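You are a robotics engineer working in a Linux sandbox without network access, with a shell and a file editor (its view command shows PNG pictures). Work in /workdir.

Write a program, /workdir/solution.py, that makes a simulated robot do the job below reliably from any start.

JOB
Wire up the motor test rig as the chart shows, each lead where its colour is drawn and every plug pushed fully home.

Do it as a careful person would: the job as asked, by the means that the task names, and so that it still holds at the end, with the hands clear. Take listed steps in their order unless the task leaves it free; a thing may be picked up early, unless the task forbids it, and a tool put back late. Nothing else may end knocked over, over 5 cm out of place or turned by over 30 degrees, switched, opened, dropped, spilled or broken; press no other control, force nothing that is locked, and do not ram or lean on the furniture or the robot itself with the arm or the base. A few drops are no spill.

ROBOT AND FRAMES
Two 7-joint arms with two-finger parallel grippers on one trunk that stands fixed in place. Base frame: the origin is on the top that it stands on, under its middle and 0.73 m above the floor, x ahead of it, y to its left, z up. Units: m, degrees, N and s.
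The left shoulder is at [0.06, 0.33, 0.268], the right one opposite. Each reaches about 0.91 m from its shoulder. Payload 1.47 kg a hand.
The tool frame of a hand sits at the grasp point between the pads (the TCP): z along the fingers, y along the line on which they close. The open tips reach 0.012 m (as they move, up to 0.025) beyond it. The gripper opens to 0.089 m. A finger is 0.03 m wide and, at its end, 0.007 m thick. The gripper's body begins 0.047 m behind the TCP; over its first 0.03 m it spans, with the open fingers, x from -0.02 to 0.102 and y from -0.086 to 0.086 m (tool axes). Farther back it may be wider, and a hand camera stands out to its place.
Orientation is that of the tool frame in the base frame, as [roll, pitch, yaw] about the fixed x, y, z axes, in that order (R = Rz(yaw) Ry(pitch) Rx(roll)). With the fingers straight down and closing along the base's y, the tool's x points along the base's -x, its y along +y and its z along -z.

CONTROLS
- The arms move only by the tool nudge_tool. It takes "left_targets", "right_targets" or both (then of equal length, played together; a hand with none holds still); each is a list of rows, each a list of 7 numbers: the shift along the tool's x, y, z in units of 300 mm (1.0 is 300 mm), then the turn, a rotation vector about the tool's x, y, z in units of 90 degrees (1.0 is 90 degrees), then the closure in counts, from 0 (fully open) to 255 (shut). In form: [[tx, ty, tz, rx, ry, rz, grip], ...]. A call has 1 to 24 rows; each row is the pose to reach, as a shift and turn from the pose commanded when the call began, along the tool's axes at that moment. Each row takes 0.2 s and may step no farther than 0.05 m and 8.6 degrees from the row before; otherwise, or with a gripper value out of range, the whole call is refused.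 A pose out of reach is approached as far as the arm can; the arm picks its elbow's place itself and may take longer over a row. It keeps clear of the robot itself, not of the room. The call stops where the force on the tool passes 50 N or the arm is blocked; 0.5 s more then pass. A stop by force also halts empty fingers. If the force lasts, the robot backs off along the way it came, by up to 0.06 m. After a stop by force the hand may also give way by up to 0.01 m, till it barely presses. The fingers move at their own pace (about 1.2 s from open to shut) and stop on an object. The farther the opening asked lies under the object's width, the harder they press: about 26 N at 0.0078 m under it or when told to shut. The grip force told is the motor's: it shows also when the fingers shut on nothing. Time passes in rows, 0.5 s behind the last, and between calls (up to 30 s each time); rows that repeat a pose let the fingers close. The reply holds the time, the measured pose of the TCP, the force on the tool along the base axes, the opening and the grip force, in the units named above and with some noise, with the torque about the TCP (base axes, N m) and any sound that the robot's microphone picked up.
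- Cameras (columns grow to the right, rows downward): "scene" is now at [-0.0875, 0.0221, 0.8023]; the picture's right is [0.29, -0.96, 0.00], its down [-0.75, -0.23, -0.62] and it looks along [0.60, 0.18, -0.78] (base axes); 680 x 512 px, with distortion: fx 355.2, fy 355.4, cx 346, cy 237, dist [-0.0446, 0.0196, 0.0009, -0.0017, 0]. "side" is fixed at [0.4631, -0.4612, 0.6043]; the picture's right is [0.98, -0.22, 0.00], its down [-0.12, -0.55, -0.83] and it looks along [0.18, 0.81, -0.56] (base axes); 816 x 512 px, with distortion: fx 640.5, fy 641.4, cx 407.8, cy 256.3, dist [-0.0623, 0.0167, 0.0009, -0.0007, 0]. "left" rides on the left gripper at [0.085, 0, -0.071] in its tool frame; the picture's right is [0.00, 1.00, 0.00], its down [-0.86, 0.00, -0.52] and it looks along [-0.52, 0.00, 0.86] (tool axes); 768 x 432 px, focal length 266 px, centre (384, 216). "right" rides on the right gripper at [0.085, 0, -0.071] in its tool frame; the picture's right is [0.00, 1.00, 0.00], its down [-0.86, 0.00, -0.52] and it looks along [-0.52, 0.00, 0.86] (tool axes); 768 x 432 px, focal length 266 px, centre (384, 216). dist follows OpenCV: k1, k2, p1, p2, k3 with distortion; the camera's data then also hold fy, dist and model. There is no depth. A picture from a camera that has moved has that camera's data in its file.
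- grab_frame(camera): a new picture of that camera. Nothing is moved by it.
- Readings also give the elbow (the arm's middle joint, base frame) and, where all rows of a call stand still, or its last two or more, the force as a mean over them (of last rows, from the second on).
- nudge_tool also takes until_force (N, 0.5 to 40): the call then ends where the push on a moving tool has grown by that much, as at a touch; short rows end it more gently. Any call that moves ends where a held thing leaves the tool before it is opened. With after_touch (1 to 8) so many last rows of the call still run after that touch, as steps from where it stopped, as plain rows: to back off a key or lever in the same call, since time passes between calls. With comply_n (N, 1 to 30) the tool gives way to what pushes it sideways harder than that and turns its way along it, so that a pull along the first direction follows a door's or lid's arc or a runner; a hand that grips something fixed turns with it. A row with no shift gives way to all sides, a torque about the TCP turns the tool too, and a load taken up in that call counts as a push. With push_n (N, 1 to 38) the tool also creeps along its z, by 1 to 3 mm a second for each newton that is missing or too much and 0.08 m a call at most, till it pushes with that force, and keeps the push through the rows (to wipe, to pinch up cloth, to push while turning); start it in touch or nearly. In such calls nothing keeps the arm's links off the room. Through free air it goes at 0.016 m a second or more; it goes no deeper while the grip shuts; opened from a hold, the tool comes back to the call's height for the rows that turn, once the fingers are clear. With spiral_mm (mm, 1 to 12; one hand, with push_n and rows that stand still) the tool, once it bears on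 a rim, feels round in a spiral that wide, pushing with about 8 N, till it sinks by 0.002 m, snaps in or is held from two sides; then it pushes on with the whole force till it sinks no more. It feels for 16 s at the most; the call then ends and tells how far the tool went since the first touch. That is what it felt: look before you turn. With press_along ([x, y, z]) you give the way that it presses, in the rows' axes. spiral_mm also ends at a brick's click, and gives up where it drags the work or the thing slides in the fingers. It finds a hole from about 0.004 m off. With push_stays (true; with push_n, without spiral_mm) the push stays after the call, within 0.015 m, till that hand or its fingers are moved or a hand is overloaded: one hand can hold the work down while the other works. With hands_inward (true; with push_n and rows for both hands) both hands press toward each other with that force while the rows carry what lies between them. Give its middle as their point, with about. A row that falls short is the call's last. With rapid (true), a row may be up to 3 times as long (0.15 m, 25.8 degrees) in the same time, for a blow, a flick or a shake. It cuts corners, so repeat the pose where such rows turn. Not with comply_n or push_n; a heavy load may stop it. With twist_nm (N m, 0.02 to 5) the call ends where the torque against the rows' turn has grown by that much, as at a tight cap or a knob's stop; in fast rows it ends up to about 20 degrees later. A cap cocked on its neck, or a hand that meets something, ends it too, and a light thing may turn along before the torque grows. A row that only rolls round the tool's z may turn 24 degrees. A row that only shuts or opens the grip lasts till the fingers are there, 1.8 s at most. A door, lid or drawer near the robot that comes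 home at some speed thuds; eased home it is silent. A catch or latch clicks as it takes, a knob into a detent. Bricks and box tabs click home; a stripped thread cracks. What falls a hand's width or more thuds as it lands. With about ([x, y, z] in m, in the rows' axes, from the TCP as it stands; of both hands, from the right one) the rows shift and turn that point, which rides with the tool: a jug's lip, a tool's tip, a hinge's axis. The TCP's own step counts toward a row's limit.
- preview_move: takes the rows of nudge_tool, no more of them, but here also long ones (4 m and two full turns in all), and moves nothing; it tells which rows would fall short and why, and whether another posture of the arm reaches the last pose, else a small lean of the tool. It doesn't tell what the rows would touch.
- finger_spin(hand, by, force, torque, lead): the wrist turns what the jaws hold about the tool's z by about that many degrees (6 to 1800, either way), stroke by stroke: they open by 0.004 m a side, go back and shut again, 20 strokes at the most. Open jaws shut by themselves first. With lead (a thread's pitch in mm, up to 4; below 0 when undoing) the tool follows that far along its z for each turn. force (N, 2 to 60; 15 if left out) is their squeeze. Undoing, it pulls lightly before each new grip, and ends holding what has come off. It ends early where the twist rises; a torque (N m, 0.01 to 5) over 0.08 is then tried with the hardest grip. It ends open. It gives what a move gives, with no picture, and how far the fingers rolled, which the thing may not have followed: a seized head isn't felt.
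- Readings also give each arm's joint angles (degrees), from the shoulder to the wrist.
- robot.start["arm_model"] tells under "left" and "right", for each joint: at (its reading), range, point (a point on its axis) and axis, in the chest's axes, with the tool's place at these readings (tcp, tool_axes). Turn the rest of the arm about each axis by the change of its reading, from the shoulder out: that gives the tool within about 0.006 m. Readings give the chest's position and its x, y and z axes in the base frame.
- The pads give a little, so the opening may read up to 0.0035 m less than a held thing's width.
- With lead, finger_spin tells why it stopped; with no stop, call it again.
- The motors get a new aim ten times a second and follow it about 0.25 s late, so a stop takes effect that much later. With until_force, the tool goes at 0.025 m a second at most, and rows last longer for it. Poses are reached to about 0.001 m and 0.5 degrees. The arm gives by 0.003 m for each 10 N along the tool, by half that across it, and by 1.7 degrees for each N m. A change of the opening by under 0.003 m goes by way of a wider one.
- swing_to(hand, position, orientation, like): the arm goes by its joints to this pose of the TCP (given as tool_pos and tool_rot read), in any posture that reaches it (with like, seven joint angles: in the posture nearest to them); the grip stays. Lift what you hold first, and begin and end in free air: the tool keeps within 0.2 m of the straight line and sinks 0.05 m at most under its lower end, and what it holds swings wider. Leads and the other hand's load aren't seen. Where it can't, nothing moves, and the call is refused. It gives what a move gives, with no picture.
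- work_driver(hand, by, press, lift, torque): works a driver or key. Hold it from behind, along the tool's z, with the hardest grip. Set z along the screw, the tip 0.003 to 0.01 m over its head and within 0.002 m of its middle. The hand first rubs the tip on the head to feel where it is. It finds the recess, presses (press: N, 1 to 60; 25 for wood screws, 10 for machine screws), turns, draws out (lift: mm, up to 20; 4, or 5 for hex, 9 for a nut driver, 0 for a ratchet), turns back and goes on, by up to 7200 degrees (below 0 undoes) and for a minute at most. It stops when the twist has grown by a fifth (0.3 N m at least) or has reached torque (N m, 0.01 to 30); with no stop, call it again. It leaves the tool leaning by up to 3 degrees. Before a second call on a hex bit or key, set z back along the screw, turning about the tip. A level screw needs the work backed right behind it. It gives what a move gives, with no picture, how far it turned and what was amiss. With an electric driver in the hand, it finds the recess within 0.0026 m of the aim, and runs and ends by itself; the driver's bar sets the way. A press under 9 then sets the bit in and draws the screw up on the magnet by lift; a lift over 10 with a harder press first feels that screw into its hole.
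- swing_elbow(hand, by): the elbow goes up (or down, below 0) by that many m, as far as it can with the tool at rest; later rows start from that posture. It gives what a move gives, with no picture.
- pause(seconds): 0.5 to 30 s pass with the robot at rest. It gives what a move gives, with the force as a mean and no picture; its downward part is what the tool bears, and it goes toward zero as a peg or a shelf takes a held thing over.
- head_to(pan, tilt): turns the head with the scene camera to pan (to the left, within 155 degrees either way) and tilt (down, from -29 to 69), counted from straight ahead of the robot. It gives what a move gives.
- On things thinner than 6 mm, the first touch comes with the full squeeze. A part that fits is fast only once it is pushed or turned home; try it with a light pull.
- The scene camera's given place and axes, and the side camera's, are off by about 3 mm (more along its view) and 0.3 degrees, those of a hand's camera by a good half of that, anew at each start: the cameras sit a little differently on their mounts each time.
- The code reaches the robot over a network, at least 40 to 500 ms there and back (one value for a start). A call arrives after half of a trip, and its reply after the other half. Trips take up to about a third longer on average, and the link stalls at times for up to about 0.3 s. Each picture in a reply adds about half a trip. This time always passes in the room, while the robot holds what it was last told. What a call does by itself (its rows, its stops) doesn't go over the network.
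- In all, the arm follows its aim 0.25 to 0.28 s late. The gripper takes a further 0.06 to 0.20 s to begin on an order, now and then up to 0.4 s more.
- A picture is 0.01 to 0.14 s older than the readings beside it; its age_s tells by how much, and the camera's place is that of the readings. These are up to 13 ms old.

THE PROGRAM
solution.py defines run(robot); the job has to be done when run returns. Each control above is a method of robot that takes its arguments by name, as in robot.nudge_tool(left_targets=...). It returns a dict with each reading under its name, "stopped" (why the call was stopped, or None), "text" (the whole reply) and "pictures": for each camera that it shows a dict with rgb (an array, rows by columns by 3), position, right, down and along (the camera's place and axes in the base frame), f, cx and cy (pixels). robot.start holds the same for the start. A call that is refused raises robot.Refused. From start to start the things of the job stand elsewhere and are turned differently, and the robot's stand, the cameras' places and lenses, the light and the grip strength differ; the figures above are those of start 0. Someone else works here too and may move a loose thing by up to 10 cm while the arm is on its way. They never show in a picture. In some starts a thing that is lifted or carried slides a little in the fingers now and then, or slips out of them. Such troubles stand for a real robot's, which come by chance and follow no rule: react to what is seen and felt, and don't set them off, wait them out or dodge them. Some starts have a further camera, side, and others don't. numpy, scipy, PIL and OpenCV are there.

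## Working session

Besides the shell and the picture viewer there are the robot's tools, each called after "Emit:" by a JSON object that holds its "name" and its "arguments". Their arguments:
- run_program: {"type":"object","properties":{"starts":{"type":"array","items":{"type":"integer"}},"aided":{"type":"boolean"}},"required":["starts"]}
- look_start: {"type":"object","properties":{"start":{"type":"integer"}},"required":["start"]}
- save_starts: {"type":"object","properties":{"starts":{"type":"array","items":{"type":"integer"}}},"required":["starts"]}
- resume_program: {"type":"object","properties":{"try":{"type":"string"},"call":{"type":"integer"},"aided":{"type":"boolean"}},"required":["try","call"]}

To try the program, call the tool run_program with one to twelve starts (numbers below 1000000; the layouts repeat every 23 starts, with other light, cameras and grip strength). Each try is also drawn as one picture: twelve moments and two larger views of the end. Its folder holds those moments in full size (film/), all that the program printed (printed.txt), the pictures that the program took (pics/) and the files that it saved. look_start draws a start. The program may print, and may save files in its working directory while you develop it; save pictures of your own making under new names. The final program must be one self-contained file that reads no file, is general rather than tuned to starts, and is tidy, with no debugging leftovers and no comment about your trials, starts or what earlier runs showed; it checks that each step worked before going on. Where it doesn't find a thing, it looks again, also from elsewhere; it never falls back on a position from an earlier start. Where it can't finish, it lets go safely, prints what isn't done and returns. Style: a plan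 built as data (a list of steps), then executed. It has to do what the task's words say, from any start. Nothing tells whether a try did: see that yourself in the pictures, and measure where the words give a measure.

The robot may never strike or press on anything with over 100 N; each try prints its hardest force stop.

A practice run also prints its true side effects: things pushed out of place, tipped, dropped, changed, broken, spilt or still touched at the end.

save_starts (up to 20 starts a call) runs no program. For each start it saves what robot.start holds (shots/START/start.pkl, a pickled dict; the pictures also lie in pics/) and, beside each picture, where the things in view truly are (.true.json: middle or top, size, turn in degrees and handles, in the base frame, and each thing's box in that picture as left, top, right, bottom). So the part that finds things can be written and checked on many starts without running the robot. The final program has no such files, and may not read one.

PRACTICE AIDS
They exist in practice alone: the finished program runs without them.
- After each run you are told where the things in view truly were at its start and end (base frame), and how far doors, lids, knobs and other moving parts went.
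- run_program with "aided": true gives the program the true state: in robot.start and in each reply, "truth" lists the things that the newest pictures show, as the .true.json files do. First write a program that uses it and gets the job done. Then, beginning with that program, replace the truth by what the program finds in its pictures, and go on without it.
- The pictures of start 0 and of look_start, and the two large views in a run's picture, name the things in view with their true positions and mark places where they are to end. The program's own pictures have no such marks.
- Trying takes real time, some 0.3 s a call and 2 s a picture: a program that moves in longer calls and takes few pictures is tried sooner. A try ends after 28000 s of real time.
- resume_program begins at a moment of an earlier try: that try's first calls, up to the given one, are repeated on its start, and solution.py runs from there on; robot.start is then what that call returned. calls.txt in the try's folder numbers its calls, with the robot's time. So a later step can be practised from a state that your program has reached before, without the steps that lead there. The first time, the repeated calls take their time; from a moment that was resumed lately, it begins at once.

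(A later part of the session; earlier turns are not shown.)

```bash
cd /workdir && ls -la . src dev runs | head -100 && cat src/a_head.py src/c_view.py
```

```text
.:
total 44
drwxr-xr-x  9 agent agent 4096 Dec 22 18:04 .
drwxr-xr-x 22 root  root  4096 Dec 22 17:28 ..
drwxr-xr-x  2 agent agent 4096 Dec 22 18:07 dev
drwxr-xr-x  2 agent agent 4096 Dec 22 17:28 pics
drwxr-xr-x 14 agent agent 4096 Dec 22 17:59 runs
drwxr-xr-x 25 agent agent 4096 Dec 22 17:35 shots
-rw-r--r--  1 agent agent 3399 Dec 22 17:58 solution.py
drwxr-xr-x  2 agent agent 4096 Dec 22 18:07 src
drwxr-xr-x  3 agent agent 4096 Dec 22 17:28 start0
drwxr-xr-x  2 agent agent 4096 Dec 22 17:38 view

dev:
total 44
drwxr-xr-x 2 agent agent 4096 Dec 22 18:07 .
drwxr-xr-x 9 agent agent 4096 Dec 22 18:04 ..
-rw-r--r-- 1 agent agent 2491 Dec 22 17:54 base.py
-rw-r--r-- 1 agent agent 1139 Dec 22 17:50 cam.py
-rw-r--r-- 1 agent agent 1078 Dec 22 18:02 col.py
-rw-r--r-- 1 agent agent  455 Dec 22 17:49 mont.py
-rw-r--r-- 1 agent agent  930 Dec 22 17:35 sheet.py
-rw-r--r-- 1 agent agent  514 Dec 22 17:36 stats.py
-rw-r--r-- 1 agent agent  903 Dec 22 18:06 t_maps.py
-rw-r--r-- 1 agent agent 1231 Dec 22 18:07 t_plug.py
-rw-r--r-- 1 agent agent  936 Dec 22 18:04 t_rig.py

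runs:
total 56
drwxr-xr-x 14 agent agent 4096 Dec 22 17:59 .
drwxr-xr-x  9 agent agent 4096 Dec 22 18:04 ..
drwxr-xr-x  3 agent agent 4096 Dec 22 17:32 002_start1
drwxr-xr-x  4 agent agent 4096 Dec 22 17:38 004_start0
drwxr-xr-x  4 agent agent 4096 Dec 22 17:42 005_start0
drwxr-xr-x  4 agent agent 4096 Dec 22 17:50 006_start0
drwxr-xr-x  4 agent agent 4096 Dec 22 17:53 007_start0
drwxr-xr-x  4 agent agent 4096 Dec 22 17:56 008_start0
drwxr-xr-x  4 agent agent 4096 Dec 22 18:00 009_start0
drwxr-xr-x  4 agent agent 4096 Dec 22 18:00 009_start14
drwxr-xr-x  4 agent agent 4096 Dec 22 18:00 009_start17
drwxr-xr-x  4 agent agent 4096 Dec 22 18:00 009_start22
drwxr-xr-x  4 agent agent 4096 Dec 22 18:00 009_start3
drwxr-xr-x  4 agent agent 4096 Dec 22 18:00 009_start8

src:
total 40
drwxr-xr-x 2 agent agent 4096 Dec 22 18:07 .
drwxr-xr-x 9 agent agent 4096 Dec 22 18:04 ..
-rw-r--r-- 1 agent agent 2511 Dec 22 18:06 a_head.py
-rw-r--r-- 1 agent agent 5213 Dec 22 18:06 c_view.py
-rw-r--r-- 1 agent agent 9637 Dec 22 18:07 d_rig.py
-rw-r--r-- 1 agent agent 5878 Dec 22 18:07 e_plugs.py
"""Wire up the motor test rig as its chart shows.

The left hand does the work with its own camera: it finds the boxes and their
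sockets, reads the chart, and then takes each plug from the table and pushes it
into its socket until it snaps home.  Lengths are in metres, angles in degrees.
"""
from collections import Counter, namedtuple
from functools import cached_property
from itertools import product

import cv2
import numpy as np
from scipy import ndimage, optimize
from scipy.spatial.transform import Rotation

COLOURS = ("red", "yellow", "green", "black")
UP = np.array([0.0, 0.0, 1.0])

# A plug, measured from the front of its barrel.
PIN, BARREL, CONE, RADIUS = 0.016, 0.026, 0.010, 0.0055
# A box with its two sockets; the sockets' true places are measured.
BOX_WIDTH, BOX_DEPTH, BOX_TOP = 0.120, 0.080, 0.072
SOCKET_HEIGHT, SOCKET_GAP, RING = 0.042, 0.054, 0.0085
# The hand, in its tool frame: how far the nearly shut fingers reach, and its camera.
FINGERTIP, FINGER_HALF_WIDTH = 0.0253, 0.016
CAMERA_PLACE = np.array([0.085, 0.0, -0.071])
CAMERA_AXES = np.array([[0.0, 1.0, 0.0], [-0.856, 0.0, -0.517], [-0.517, 0.0, 0.856]])


class Trouble(Exception):
    """A step did not work out."""


def unit(vector):
    return vector / np.linalg.norm(vector, axis=-1, keepdims=True)


def direction(heading, rise=0.0):
    """Unit vector with that heading about the vertical, rising by that angle."""
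    a, b = np.radians([heading, rise])
    return np.array([np.cos(a) * np.cos(b), np.sin(a) * np.cos(b), np.sin(b)])


def heading_of(vector):
    return float(np.degrees(np.arctan2(vector[1], vector[0])))


def wrapped(angle):
    return (angle + 180.0) % 360.0 - 180.0


def ramp(value, low, high):
    return np.clip((value - low) / (high - low), 0.0, 1.0)


def corners(low, high):
    return np.array(list(product(*zip(low, high))))


def finger_blocks(opening):
    """The fingers as blocks (low corner, high corner) in the tool frame."""
    back = 0.055 - np.sqrt(0.055 ** 2 - (opening / 2 - 0.009) ** 2)
    blocks = []
    for thick, top, bottom in ((0.007, 0.010, FINGERTIP), (0.013, -0.016, 0.010), (0.024, -0.030, -0.016),
                               (0.040, -0.037, -0.030), (0.055, -0.047, -0.037)):
        for inner, outer in ((opening / 2, opening / 2 + thick), (-opening / 2 - thick, -opening / 2)):
            blocks.append((np.array([-FINGER_HALF_WIDTH, inner, top - back]),
                           np.array([FINGER_HALF_WIDTH, outer, bottom - back])))
    return blocks


# ---------------------------------------------------------------- pictures

class View:
    """One picture of the hand's camera; mount corrects the camera's given pose."""

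    def __init__(self, picture, opening, mount=np.zeros(6)):
        self.f = picture["f"]
        self.centre = np.array([picture["cx"], picture["cy"]]) - 0.5
        self.given_origin = np.array(picture["position"], float)
        self.given_axes = Rotation.from_matrix([picture[k] for k in ("right", "down", "along")]).as_matrix()
        self.correct(mount)
        self.rgb = cv2.GaussianBlur(picture["rgb"].astype(np.float32), (0, 0), 0.6)
        self.log = np.log(self.rgb + 3.0)
        self.opening = opening

    def correct(self, mount):
        self.origin = self.given_origin + mount[:3] @ self.given_axes
        self.axes = Rotation.from_rotvec(mount[3:]).as_matrix() @ self.given_axes

    def project(self, points):
        local = (points - self.origin) @ self.axes.T
        return self.centre + self.f * local[..., :2] / np.maximum(local[..., 2:], 1e-3)

    def on_level(self, pixels, height):
        """Where the sight lines of these pixels meet a level plane."""
        flat = (np.asarray(pixels, float) - self.centre) / self.f
        rays = flat @ self.axes[:2] + self.axes[2]
        return self.origin + rays * (height - self.origin[2]) / np.minimum(rays[..., 2:], -1e-3)

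    def sample(self, image, points, outside=0.0):
        """Values of an image of this view at points in space."""
        pixels = self.project(points)
        where = [pixels[..., 1], pixels[..., 0]]
        layers = np.atleast_3d(image).transpose(2, 0, 1)
        values = [ndimage.map_coordinates(layer, where, order=1, cval=outside) for layer in layers]
        return values[0] if image.ndim == 2 else np.stack(values, -1)

    def tints(self):
        """Red over green and green over blue, as logarithms."""
        return self.log[..., 0] - self.log[..., 1], self.log[..., 1] - self.log[..., 2]

    def wood(self):
        """The tints of the table top in this light."""
        rg, gb = self.tints()
        woody = (rg > 0.05) & (rg < 0.45) & (gb > 0.2) & (gb < 0.7) & (self.rgb[..., 0] > 45)
        if woody.sum() < 2000:
            return 0.22, 0.37
        return float(np.median(rg[woody])), float(np.median(gb[woody]))

    def cover(self, solids):
        """Mask of the pixels that convex solids, given by their corners, take up."""
        mask = np.zeros(self.log.shape[:2], np.uint8)
        for corners in solids:
            pixels = self.project(corners).clip(-5000, 5000)
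            cv2.fillConvexPoly(mask, cv2.convexHull(pixels.round().astype(np.int32)), 1)
        return mask > 0

    @cached_property
    def hand(self):
        """Mask of the hand's own fingers and body."""
        to_base = CAMERA_AXES.T @ self.given_axes
        mask = self.cover((corners(low - 0.001, high + 0.001) - CAMERA_PLACE) @ to_base + self.given_origin
                          for low, high in finger_blocks(self.opening))
        mask[-28:] = True
        return mask

    @cached_property
    def colours(self):
        """For each lead's colour, how surely each pixel has it, judged against the wood around it."""
        (rg, gb), (wood_rg, wood_gb) = self.tints(), self.wood()
        light = self.log.mean(-1)
        darker = cv2.morphologyEx(light, cv2.MORPH_CLOSE, np.ones((27, 27), np.uint8)) - light
        bare = (abs(rg - wood_rg - 0.05) < 0.2) & (abs(gb - wood_gb - 0.17) < 0.28) & (darker < 0.45) & ~self.hand
        bare = ndimage.binary_erosion(bare, iterations=2).astype(np.float32)[..., None]
        wide = np.array([wood_rg, 0.0, -wood_gb]) + np.median(self.log[..., 1])
        total, weight = 1e-5 * wide, 1e-5
        for sigma, share in ((7, 1.0), (25, 0.02)):
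            total = total + share * cv2.GaussianBlur(self.log * bare, (0, 0), sigma)
            weight = weight + share * cv2.GaussianBlur(bare, (0, 0), sigma)[..., None]
        r, g, b = (self.log - total / weight).astype(np.float32).transpose(2, 0, 1)
        maps = {"red": ramp(r - g, 0.2, 0.5),
                "yellow": ramp(g - b, 0.15, 0.42) * ramp(gb - wood_gb, 0.2, 0.4) * ramp(-abs(r - g), -0.4, -0.25),
                "green": ramp(g - r, 0.25, 0.55) * ramp(gb - wood_gb, -0.35, -0.15)}
        dull = 1 - np.maximum.reduce(list(maps.values()))
        maps["black"] = ramp(2 * (b - r) - g, 0.45, 1.1) * dull * ramp(r - g, -0.5, -0.3)
        return {colour: chance * ~self.hand for colour, chance in maps.items()}


def largest_patch(mask):
    """Pixels (column, row) of the largest solid patch of a mask, or None."""
    solid = cv2.morphologyEx(mask.astype(np.uint8), cv2.MORPH_OPEN, np.ones((7, 7), np.uint8))
    count, labels, stats, _ = cv2.connectedComponentsWithStats(solid)
    if count < 2 or stats[1:, cv2.CC_STAT_AREA].max() < 800:
        return None
    return np.argwhere(labels == 1 + stats[1:, cv2.CC_STAT_AREA].argmax())[:, ::-1]


def blue_and_yellow(view):
    """Masks of the motor's blue and the meter's yellow."""
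    (rg, gb), (wood_rg, wood_gb) = view.tints(), view.wood()
    return (rg < wood_rg - 0.5) & (gb < wood_gb - 0.45), (abs(rg - wood_rg - 0.05) < 0.2) & (gb > wood_gb + 0.4)
```

```bash
cd /workdir && cat src/d_rig.py src/e_plugs.py
```

```text
# ---------------------------------------------------------------- the rig and its chart

class Rig:
    """The row of boxes, known by its eight sockets from left to right."""

    def __init__(self, sockets):
        self.sockets = np.array(sockets)
        self.middle = self.sockets.mean(0) * [1, 1, 0]
        along = np.linalg.svd((self.sockets - self.sockets.mean(0))[:, :2])[2][0]
        self.along = np.append(along * np.sign(along @ (self.sockets[-1] - self.sockets[0])[:2]), 0.0)
        self.out = np.cross(self.along, UP)
        self.axes = np.array([self.along, self.out, UP])
        self.facing = heading_of(-self.out)

    def point(self, along, out, height):
        """A point given along the row, out from the boxes' fronts and above the table."""
        return self.middle + np.array([along, out, height]) @ self.axes

    def local(self, points):
        return (points - self.middle) @ self.axes.T

    @cached_property
    def blocks(self):
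        """The boxes, their feet and what stands on them, as (low corner, high corner) in the rig's axes."""
        blocks = []
        for middle in self.local(self.sockets)[:, 0].reshape(4, 2).mean(1):
            for half, front, back, top in ((BOX_WIDTH / 2, 0.0, BOX_DEPTH, BOX_TOP),
                                           (BOX_WIDTH / 2, 0.010, BOX_DEPTH, 0.004),
                                           (0.03, -0.025, BOX_DEPTH, BOX_TOP + 0.035)):
                blocks.append((np.array([middle - half, -back, 0.0]), np.array([middle + half, front, top])))
        return blocks

    def hides(self, view):
        """Mask of the boxes in a view."""
        return view.cover(self.middle + corners(low - 0.001, high + 0.001) @ self.axes for low, high in self.blocks)


def ring_peaks(view, middle, along):
    """Sockets on the upright plane through middle, as points at the sockets' height, left to right."""
    step = 0.001
    across, heights = np.meshgrid(np.arange(-0.5, 0.5, step), np.arange(-0.02, 0.1, step))
    points = middle * [1, 1, 0] + across[..., None] * along + heights[..., None] * UP
    face = view.sample(view.log, points).astype(np.float32)
    radius = np.hypot(*np.mgrid[-13:14, -13:14]) * step

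    def band(inner, outer):
        kernel = ((radius >= inner) & (radius <= outer)).astype(np.float32)
        mean = cv2.filter2D(face, -1, kernel / kernel.sum())
        return mean, (cv2.filter2D(face * face, -1, kernel / kernel.sum()) - mean * mean).sum(-1).clip(0)

    (ring, ring_spread), (around, around_spread) = band(0.005, 0.0072), band(0.0105, 0.013)
    score = np.linalg.norm(ring - around, axis=-1) / np.sqrt(ring_spread + around_spread + 0.01)
    score[(ring[..., 1] > around[..., 1]) | (face[..., 0] == 0)] = 0
    peaks = (score == ndimage.maximum_filter(score, 25)) & (score > 1.2)
    found = view.on_level(view.project(points[peaks]), SOCKET_HEIGHT)
    return found[np.argsort(found @ along)]


def find_rig(view):
    """The rig as one wide view shows it, or None."""
    patches = [largest_patch(mask) for mask in blue_and_yellow(view)]
    if any(patch is None for patch in patches):
        return None
    motor, meter = [view.on_level(patch, BOX_TOP) for patch in patches]
    along = unit(motor.mean(0) - meter.mean(0))
    outline = cv2.boxPoints(cv2.minAreaRect(np.vstack([motor, meter])[:, :2].astype(np.float32)))
    edges = unit(np.c_[outline - np.roll(outline, 1, 0), np.zeros(4)])
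    along = edges[np.argmax(edges @ along)]
    out = np.cross(along, UP)
    back = meter.mean(0) + out * (np.percentile(meter @ out, 1) - meter.mean(0) @ out)
    found = ring_peaks(view, back + BOX_DEPTH * out, along)
    pairs = [(a, b) for i, a in enumerate(found) for b in found[i + 1:]
             if abs((b - a) @ along - SOCKET_GAP) < 0.006 and abs((b - a) @ out) < 0.006]
    for a, _ in pairs:
        row = [pair for pair in pairs if abs((pair[0] - a) @ out) < 0.012]
        if len(row) == 4 and np.diff([first @ along for first, _ in row]).min() > BOX_WIDTH - 0.01:
            return Rig([socket for pair in row for socket in pair])
    return None


def ring_pixel(view, guess, along):
    """Pixel of the middle of the socket's ring near guess, or None where it isn't seen whole."""
    angles = np.linspace(0, 2 * np.pi, 32, endpoint=False)
    spokes = np.cos(angles)[:, None] * along + np.sin(angles)[:, None] * UP
    radii = RING + np.linspace(-0.003, 0.003, 25)
    steps = np.arange(-0.008, 0.0081, 0.001)
    shifts = (steps[:, None, None] * along + steps[None, :, None] * UP).reshape(-1, 3)
    inner, outer = [view.sample(view.log, guess + shifts[:, None] + spokes * r) for r in (RING - 0.002, RING + 0.002)]
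    change = inner - outer
    centre = guess + shifts[np.argmax(np.linalg.norm(change.mean(1), axis=1) - change.std(1).sum(1) / 3)]
    for _ in range(3):
        profiles = view.sample(view.rgb, centre + spokes[:, None] * radii[:, None], np.nan)
        if np.isnan(profiles).any():
            return None
        inner, outer = profiles[:, :4].mean(1), profiles[:, -4:].mean(1)
        axis = (inner - outer).mean(0)
        contrast = (inner - outer) @ axis
        if np.linalg.norm(axis) < 6 or contrast.min() < 0.15 * np.median(contrast):
            return None
        share = ((profiles - outer[:, None]) @ axis / contrast[:, None]).clip(0, 1)
        edge = radii[0] + (radii[-1] - radii[0]) * share.mean(1)
        terms = np.c_[np.cos(angles), np.sin(angles), np.cos(2 * angles), np.sin(2 * angles), np.ones(32)]
        fit = np.linalg.lstsq(terms, edge, rcond=None)[0]
        centre = centre + fit[0] * along + fit[1] * UP
    if np.std(edge - terms @ fit) > 0.0004 or abs(fit[4] - RING) > 0.0012:
        return None
    return view.project(centre)


def measure_sockets(rig, views):
    """Fit the sockets and the camera's mount to several views; gives the rig and the mount."""
    mount = np.zeros(6)
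    for _ in range(2):
        seen = [(view, k, ring_pixel(view, socket, rig.along)) for view in views
                for k, socket in enumerate(rig.sockets) if np.linalg.norm(socket - view.origin) < 0.3]
        seen = [item for item in seen if item[2] is not None]
        counts = Counter(k for _, k, _ in seen)
        if min(counts[k] for k in range(8)) < 2:
            raise Trouble("not every socket is seen from two places")

        def errors(x):
            for view in views:
                view.correct(x[:6])
            sockets = x[6:].reshape(8, 3)
            pixels = np.ravel([view.project(sockets[k]) - pixel for view, k, pixel in seen])
            return np.r_[pixels / 0.4, x[:3] / 0.002, x[3:6] / 0.004, (sockets[:, 2] - SOCKET_HEIGHT) / 0.004]

        fit = optimize.least_squares(errors, np.r_[mount, rig.sockets.ravel()], loss="soft_l1", x_scale=0.001)
        mount, rig = fit.x[:6], Rig(fit.x[6:].reshape(8, 3))
        misfit = np.median(abs(errors(fit.x)))
    if misfit > 3 or abs(rig.local(rig.sockets)[:, 1]).max() > 0.01:
        raise Trouble("the views of the sockets don't agree")
    return rig, mount


def wires_across(line):
    """Places and colours of the thin strokes on white paper along a line of log pixels."""
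    paper = ndimage.grey_closing(line, size=(13, 1))
    ink = (paper - line).max(1)
    white = (np.ptp(paper - [0.1, 0.0, -0.15], axis=1) < 0.35) & (paper.mean(1) > np.log(35))
    labels, count = ndimage.label((ink > 0.35) & white)
    strokes = []
    for place, in ndimage.maximum_position(ink, labels, np.arange(1, count + 1)):
        r, g, b = paper[place] - line[place]
        if b - g > 0.3 and b - r > 0.3:
            strokes.append((place, "yellow"))
        elif g - r > 0.35:
            strokes.append((place, "red"))
        elif r - g > 0.3:
            strokes.append((place, "green"))
        elif min(r, g, b) > 0.5:
            strokes.append((place, "black"))
    return strokes


def read_chart(view, rig):
    """The colour drawn to each of the eight sockets, left to right, or None.

    Lines across the chart just under its panels cut the eight wires.  The wires
    of the motor and the meter must run into panels of those boxes' colours.
    """
    rows, columns = view.log.shape[:2]
    panels = [ndimage.uniform_filter(mask.astype(np.float32), 3) for mask in blue_and_yellow(view)]
    steps = np.arange(columns, dtype=np.float32)[::int(np.sign(view.axes[0] @ rig.along))]
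    rise = np.sign(view.axes[1] @ UP)
    votes = Counter()
    for slope in np.arange(-0.24, 0.241, 0.02):
        heights = (np.arange(0, rows, 2)[:, None] + slope * (steps - columns / 2)).astype(np.float32)
        lines = cv2.remap(view.log, np.tile(steps, (len(heights), 1)), heights, cv2.INTER_LINEAR)
        for height, line in zip(heights, lines):
            strokes = wires_across(line)
            for first in range(len(strokes) - 7):
                places, colours = zip(*strokes[first:first + 8])
                gaps = np.diff(places)
                if sorted(colours) != sorted(COLOURS * 2) or gaps.max() > 2.6 * gaps.min():
                    continue
                above = np.arange(0, gaps.mean())
                tests = [(panel, int(np.clip(places[k] + share * gaps[k], 0, columns - 1)))
                         for panel, k in zip(panels, (6, 4)) for share in (-0.3, 0.5, 1.3)]
                if all(ndimage.map_coordinates(panel, [height[at] + rise * above, steps[at] + 0 * above], order=1).max()
                       > 0.5 for panel, at in tests):
                    votes[colours] += 1
    if not votes:
        return None
    colours, count = votes.most_common(1)[0]
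    return colours if count >= 4 and count > 0.75 * votes.total() else None


# ---------------------------------------------------------------- plugs and cables

class Plug(namedtuple("Plug", "front heading rise score")):
    """A plug: the middle of its barrel's front, where its pin points, and how well it was seen."""

    @property
    def axis(self):
        return direction(self.heading, self.rise)

    @property
    def middle(self):
        return self.front - BARREL / 2 * self.axis


def plug_template(angle):
    """Weights, a millimetre a cell, that match a plug's outline about the middle of its barrel."""
    rows, columns = np.mgrid[-45:46, -45:46] * 0.001
    c, s = np.cos(np.radians(angle)), np.sin(np.radians(angle))
    ahead, aside = columns * c + rows * s - BARREL / 2, abs(rows * c - columns * s)
    template = np.zeros(rows.shape, np.float32)
    for weight, start, end, inner, outer in ((0.5, -0.024, -0.002, 0.0, 0.0025), (0.5, -0.024, -0.002, 0.0025, 0.0048),
                                             (-0.7, -0.024, -0.002, 0.009, 0.012), (-0.3, 0.003, 0.008, 0.0035, 0.006),
                                             (-0.2, 0.020, 0.030, 0.0, 0.003), (0.15, -0.035, -0.028, 0.0, 0.002),
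                                             (0.15, -0.055, -0.043, 0.0, 0.002)):
        zone = (ahead >= start) & (ahead <= end) & (aside >= inner) & (aside <= outer)
        template += weight * zone / zone.sum()
    return template / 1.3


def spot_plugs(view, chance, rig, height=RADIUS):
    """Plugs lying at that height in a map of one colour, best first."""
    along, out = np.meshgrid(np.arange(-0.5, 0.5, 0.001), np.arange(-0.1, 0.32, 0.001))
    points = rig.middle + along[..., None] * rig.along + out[..., None] * rig.out + height * UP
    top = view.sample(chance, points).astype(np.float32)
    angles = np.arange(0, 360, 10)
    scores = np.array([cv2.filter2D(top, -1, plug_template(angle)) for angle in angles])
    best = scores.max(0)
    plugs = []
    for row, column in np.argwhere((best == ndimage.maximum_filter(best, 9)) & (best > 0.5)):
        heading = heading_of(rig.along) - angles[scores[:, row, column].argmax()]
        front = points[row, column] + BARREL / 2 * direction(heading)
        plugs.append(Plug(front, heading, 0.0, float(best[row, column])))
    plugs.sort(key=lambda plug: -plug.score)
    return [plug for k, plug in enumerate(plugs) if not any(overlap(plug, other) for other in plugs[:k])]


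def overlap(plug, other):
    gap = plug.middle - other.middle
    return abs(gap @ other.axis) < BARREL and np.linalg.norm(np.cross(gap, other.axis)) < 1.6 * RADIUS


def outline_contrast(view, chance, plug, margin):
    """How much more of the plug's colour lies inside than outside, at points round its outline."""
    axis, sight = plug.axis, unit(plug.middle - view.origin)
    side = unit(np.cross(axis, sight))
    forward, over = np.cross(sight, side), np.cross(side, axis)
    over = over * np.sign(over @ forward)
    behind = np.r_[np.linspace(0.002, BARREL - 0.002, 8), BARREL + 0.004, BARREL + 0.007, BARREL + CONE]
    radii = np.r_[[RADIUS] * 8, 0.0034, 0.0029, 0.0022]
    rim = np.radians([35, 42, 49, 56])[:, None]
    points, normals = [], []
    for way in (side, -side):
        points += [plug.front - behind[:, None] * axis + radii[:, None] * way,
                   plug.front + RADIUS * (np.cos(rim) * way + np.sin(rim) * over)]
        normals += [np.tile(way, (len(behind), 1)), unit(np.sin(rim) * forward + np.cos(rim) * way * (over @ forward))]
    points, normals = np.vstack(points), np.vstack(normals)
    inside, outside = view.sample(chance, np.array([points - margin * normals, points + margin * normals]))
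    return inside - outside


def fit_plug(sights, guess, may_rise=True):
    """Fit a plug in space to (view, colour map) pairs, from a guess made in the first of them."""
    def plug_at(x, score=0.0):
        return Plug(x[:3], np.degrees(x[3] / 0.02), np.degrees(x[4] / 0.02), score)

    def misfit(x, maps, margin):
        plug = plug_at(x)
        lowest = min(plug.front[2], plug.front[2] - BARREL * plug.axis[2])
        contrasts = [outline_contrast(view, chance, plug, margin) for (view, _), chance in zip(sights, maps)]
        pull = 0.1 if may_rise else 10.0
        return np.r_[1 - np.concatenate(contrasts), min(lowest - RADIUS, 0) / 0.0003,
                     pull * np.tanh((plug.middle[2] - RADIUS) / 0.002), pull * np.tanh(plug.rise / 3)]

    eye = sights[0][0].origin
    heights = np.arange(RADIUS, 0.06, 0.003) if may_rise else [RADIUS]
    starts = []
    for height, rise, turn in product(heights, (0, -15, 15, -30) if may_rise else (0,), (0, 180)):
        middle = eye + (guess.middle - eye) * (eye[2] - height) / (eye[2] - guess.middle[2])
        heading = guess.heading + turn
        starts.append(np.r_[middle + BARREL / 2 * direction(heading, rise), np.radians([heading, rise]) * 0.02])
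    rough = [cv2.GaussianBlur(chance, (0, 0), 2.0) for _, chance in sights]
    fine = [cv2.GaussianBlur(chance, (0, 0), 0.8) for _, chance in sights]
    fits = []
    for same_way in (starts[0::2], starts[1::2]):
        x = min(same_way, key=lambda x: np.sum(misfit(x, rough, 0.002) ** 2))
        for maps, margin in ((rough, 0.002), (fine, 0.001)):
            x = optimize.least_squares(misfit, x, args=(maps, margin), diff_step=None, x_scale=0.001, max_nfev=40).x
        plug = plug_at(x)
        score = min(outline_contrast(view, chance, plug, 0.0018).mean() for view, chance in sights)
        tail, tip = np.mean([view.sample(chance, plug.front + np.array([-0.043, 0.020])[:, None, None] * plug.axis
                                         + np.linspace(-0.002, 0.002, 5)[:, None] * np.cross(plug.axis, UP)).max(1)
                             for view, chance in sights], 0)
        fits.append((score + 0.15 * (tail - tip), plug_at(x, float(score))))
    return max(fits, key=lambda fit: fit[0])[1]
```

```bash
cd /workdir && cat dev/base.py dev/cam.py dev/mont.py dev/t_plug.py solution.py | head -400
```

```text
import numpy as np, pickle
from scipy.spatial.transform import Rotation as Rot
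np.set_printoptions(suppress=True,linewidth=200)
U=np.array([1,1,0])/2**.5; N=np.array([1,-1,0])/2**.5; Z=np.array([0,0,1.])
M=np.array([U,N,Z])
def W(u,n,z): return u*U+n*N+z*Z
def toolR(heading, lean=0.0):
    h=np.radians(heading); f=np.array([np.cos(h),np.sin(h),0]); z=np.array([0,0,-1.]); x=-f; y=np.cross(z,x)
    R=np.column_stack([x,y,z])
    return R@Rot.from_rotvec([0,-np.radians(lean),0]).as_matrix()
class Arm:
    def __init__(s,robot,hand,grip=0):
        s.r=robot; s.h=hand; s.last=robot.start; s.grip=grip; s.sync()
    def sync(s): s.cp=s.p; s.cR=s.R
    @property
    def p(s): return np.array(s.last[s.h+'_tool_pos'])
    @property
    def R(s): return Rot.from_euler('xyz',s.last[s.h+'_tool_rot'],degrees=True).as_matrix()
    def rows(s,p,R,step=0.04,astep=7.5):
        d=s.cR.T@(np.asarray(p)-s.cp); w=Rot.from_matrix(s.cR.T@R).as_rotvec(degrees=True)
        n=max(1,int(np.ceil(np.linalg.norm(d)/step)),int(np.ceil(np.linalg.norm(w)/astep)))
        return [list(d*k/n/0.3)+list(w*k/n/90)+[s.grip] for k in range(1,n+1)]
    def report(s,tag):
        l=s.last
        print(tag,'unz',np.round(M@s.p*1000,1),'err',np.round(M@(s.p-s.cp)*1000,1),np.round(Rot.from_matrix(s.cR.T@s.R).as_rotvec(degrees=True),1),'F',np.round(M@l[s.h+'_wrist_force'],1),'op',l[s.h+'_opening'],(l['stopped'] or '')[:200],'t',l['time'],[x for x in l['text'].split('\n') if not x.startswith(('left_','right_','time','chest','head','stop','left joints allow','right joints allow'))])
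    def go(s,p,R=None,step=0.04,astep=7.5,hold=0,**kw):
        if R is None: R=s.cR
        while True:
            rows=s.rows(p,R,step,astep); rows+=[rows[-1]]*hold
            s.last=s.r.nudge_tool(**{s.h+'_targets':rows[:24]},**kw)
            r=np.array(rows[:24][-1]); s.cp=s.cp+s.cR@r[:3]*.3; s.cR=s.cR@Rot.from_rotvec(r[3:6]*90,degrees=True).as_matrix()
            if len(rows)<=24 or s.last['stopped']: break
        s.report('go')
        if s.last['stopped'] or 'push_n' in kw: s.cp=s.p
        return s.last
    def setgrip(s,g):
        s.grip=g
        s.last=s.r.nudge_tool(**{s.h+'_targets':[[0,0,0,0,0,0,g]]})
        s.report('grip')
    def swing(s,p,R,like=None):
        kw={} if like is None else dict(like=like)
        s.last=s.r.swing_to(hand=s.h,position=list(map(float,p)),orientation=list(Rot.from_matrix(R).as_euler('xyz',degrees=True)),**kw)
        s.cp=np.array(p); s.cR=R; s.report('swing')
import json,cv2,numpy as np
def loadpic(f):
    d=json.load(open(f[:-4]+'.json'))
    for k in ('position','right','down','along','dist'):
        if k in d: d[k]=np.array(d[k])
    d['rgb']=cv2.imread(f)[:,:,::-1].copy()
    return d
def ray(c,u,v):
    d=c['along']+c['right']*(u-c['cx'])/c['f']+c['down']*(v-c['cy'])/c['f']; return d/np.linalg.norm(d)
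def proj(c,P):
    d=np.asarray(P)-c['position']; z=d@c['along']
    return np.stack([c['cx']+c['f']*(d@c['right'])/z,c['cy']+c['f']*(d@c['down'])/z],-1)
def tri(obs):
    A=np.zeros((3,3));b=np.zeros(3)
    for c,u,v in obs:
        d=ray(c,u,v); M=np.eye(3)-np.outer(d,d); A+=M; b+=M@c['position']
    P=np.linalg.solve(A,b)
    return P,[np.round(proj(c,P)-[u,v],1).tolist() for c,u,v in obs]
def onz(c,u,v,z):
    d=ray(c,u,v); return c['position']+d*(z-c['position'][2])/d[2]
def ray(c,u,v):
    if 'dist' in c:
        K=np.array([[c['f'],0,c['cx']],[0,c['fy'],c['cy']],[0,0,1]])
        x,y=cv2.undistortPoints(np.array([[[u,v]]],float),K,c['dist'])[0,0]
    else: x,y=(u-c['cx'])/c['f'],(v-c['cy'])/c['f']
    d=c['along']+c['right']*x+c['down']*y; return d/np.linalg.norm(d)
import sys,cv2,numpy as np
def mont(ims,cols,out,q=90):
    h=max(i.shape[0] for i in ims); w=max(i.shape[1] for i in ims)
    ims=[cv2.copyMakeBorder(i,0,h-i.shape[0],0,w-i.shape[1],0) for i in ims]
    while len(ims)%cols: ims.append(ims[0]*0)
    cv2.imwrite(out,np.vstack([np.hstack(ims[i:i+cols]) for i in range(0,len(ims),cols)]),[1,q])
if __name__=='__main__':
    mont([cv2.imread(f) for f in sys.argv[2:]],int(sys.argv[1]),'/workdir/view/a.jpg')
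import sys,glob,time,json; sys.path.insert(0,'dev')
from cam import loadpic
exec(''.join(open(f'src/{n}.py').read() for n in ('a_head','c_view','d_rig','e_plugs')))
np.set_printoptions(precision=1,suppress=True,linewidth=200)
for d in sorted(glob.glob('runs/009_*')):
    st=int(d.split('start')[1])
    th={(t['name'].split()[0],tuple(t['centre'])) for f in glob.glob(f'shots/{st}/pics/*.true.json') for t in json.load(open(f))['things'] if 'plug' in t['name']}
    fs=sorted(glob.glob(d+'/pics/*left.png'))[1:]
    V=[View(loadpic(f),0.089) for f in fs]
    rig,mount=measure_sockets(find_rig(V[0]),V[2:8])
    for v in V: v.correct(mount)
    if '-c' in sys.argv: print(read_chart(V[1],rig))
    t=time.time(); s=''
    for col in COLOURS:
        S=[(v,v.colours[col]*~rig.hides(v)) for v in (V[8],V[9])]
        ps=spot_plugs(*S[0],rig)
        s+=f' | {col[0]} '+str([round(p.score,2) for p in ps])
        for p in ps[:2]:
            q=fit_plug(S,p)
            c=q.front-0.010*q.axis
            e=min([np.array(x[1])-[0,0,.0005] for x in th if x[0]==col],key=lambda x:np.linalg.norm(x-c))
            s+=f' {(c-e)*1000}{wrapped(q.heading-p.heading):.0f},{q.rise:.0f},{q.score:.2f}'
    print(st,s,round(time.time()-t,1))
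import numpy as np, pickle
from scipy.spatial.transform import Rotation as Rot
np.set_printoptions(suppress=True,linewidth=200)
U=np.array([1,1,0])/2**.5; N=np.array([1,-1,0])/2**.5; Z=np.array([0,0,1.])
M=np.array([U,N,Z])
def W(u,n,z): return u*U+n*N+z*Z
def toolR(heading, lean=0.0):
    h=np.radians(heading); f=np.array([np.cos(h),np.sin(h),0]); z=np.array([0,0,-1.]); x=-f; y=np.cross(z,x)
    R=np.column_stack([x,y,z])
    return R@Rot.from_rotvec([0,-np.radians(lean),0]).as_matrix()
class Arm:
    def __init__(s,robot,hand,grip=0):
        s.r=robot; s.h=hand; s.last=robot.start; s.grip=grip; s.sync()
    def sync(s): s.cp=s.p; s.cR=s.R
    @property
    def p(s): return np.array(s.last[s.h+'_tool_pos'])
    @property
    def R(s): return Rot.from_euler('xyz',s.last[s.h+'_tool_rot'],degrees=True).as_matrix()
    def rows(s,p,R,step=0.04,astep=7.5):
        d=s.cR.T@(np.asarray(p)-s.cp); w=Rot.from_matrix(s.cR.T@R).as_rotvec(degrees=True)
        n=max(1,int(np.ceil(np.linalg.norm(d)/step)),int(np.ceil(np.linalg.norm(w)/astep)))
        return [list(d*k/n/0.3)+list(w*k/n/90)+[s.grip] for k in range(1,n+1)]
    def report(s,tag):
        l=s.last
        print(tag,'unz',np.round(M@s.p*1000,1),'err',np.round(M@(s.p-s.cp)*1000,1),np.round(Rot.from_matrix(s.cR.T@s.R).as_rotvec(degrees=True),1),'F',np.round(M@l[s.h+'_wrist_force'],1),'op',l[s.h+'_opening'],(l['stopped'] or '')[:200],'t',l['time'],[x for x in l['text'].split('\n') if not x.startswith(('left_','right_','time','chest','head','stop','left joints allow','right joints allow'))])
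    def go(s,p,R=None,step=0.04,astep=7.5,hold=0,**kw):
        if R is None: R=s.cR
        while True:
            rows=s.rows(p,R,step,astep); rows+=[rows[-1]]*hold
            s.last=s.r.nudge_tool(**{s.h+'_targets':rows[:24]},**kw)
            r=np.array(rows[:24][-1]); s.cp=s.cp+s.cR@r[:3]*.3; s.cR=s.cR@Rot.from_rotvec(r[3:6]*90,degrees=True).as_matrix()
            if len(rows)<=24 or s.last['stopped']: break
        s.report('go')
        if s.last['stopped'] or 'push_n' in kw: s.cp=s.p
        return s.last
    def setgrip(s,g):
        s.grip=g
        s.last=s.r.nudge_tool(**{s.h+'_targets':[[0,0,0,0,0,0,g]]})
        s.report('grip')
    def swing(s,p,R,like=None):
        kw={} if like is None else dict(like=like)
        s.last=s.r.swing_to(hand=s.h,position=list(map(float,p)),orientation=list(Rot.from_matrix(R).as_euler('xyz',degrees=True)),**kw)
        s.cp=np.array(p); s.cR=R; s.report('swing')
def run(robot):
    import builtins; log=open('log.txt','w'); global print
    print=lambda *a: builtins.print(*a,file=log,flush=True)
    L=Arm(robot,'left',0); Rr=Arm(robot,'right')
    def shot(c='left'):
        r=robot.grab_frame(camera=c); print('J',L.last['left_joint angles'],L.last['left_elbow'])
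    Rr.go([0.42,-0.22,0.33])
    L.go([0.47,0.36,0.31],toolR(330))
    L.go([0.50,0.30,0.30],toolR(230))
    L.go([0.52,0.26,0.28],toolR(135,-10)); shot()
    L.go(W(0.58,0.10,0.20),toolR(135,50)); shot()
    L.go(W(0.68,0.17,0.14),toolR(135,25)); shot()
    L.go(W(0.76,0.15,0.12),toolR(175,0)); shot()
    L.go(W(0.62,0.16,0.13),toolR(100,0)); shot()
    L.go(W(0.48,0.17,0.14),toolR(135,25)); shot()
    L.go(W(0.52,0.16,0.13),toolR(170,0)); shot()
    L.go(W(0.38,0.15,0.12),toolR(95,0)); shot()
    L.go(W(0.50,0.15,0.20),toolR(135,-20)); shot()
    L.go(W(0.66,0.15,0.20),toolR(135,-20)); shot()
```

```bash
cd /workdir && ls runs/009_start3/pics runs/009_start3 && python3 dev/mont.py 2 $(for s in 0 3 8 14 17 22; do ls runs/009_start$s/pics/*left.png | tail -1; done)
```

```text
runs/009_start3:
calls.txt
film
film.png
log.txt
pics
printed.txt
solution.py

runs/009_start3/pics:
000_left.json
000_left.png
000_right.json
000_right.png
000_scene.json
000_scene.png
000_side.json
000_side.png
006_left.json
006_left.png
009_left.json
009_left.png
011_left.json
011_left.png
013_left.json
013_left.png
016_left.json
016_left.png
018_left.json
018_left.png
020_left.json
020_left.png
023_left.json
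023_left.png
025_left.json
025_left.png
027_left.json
027_left.png
```

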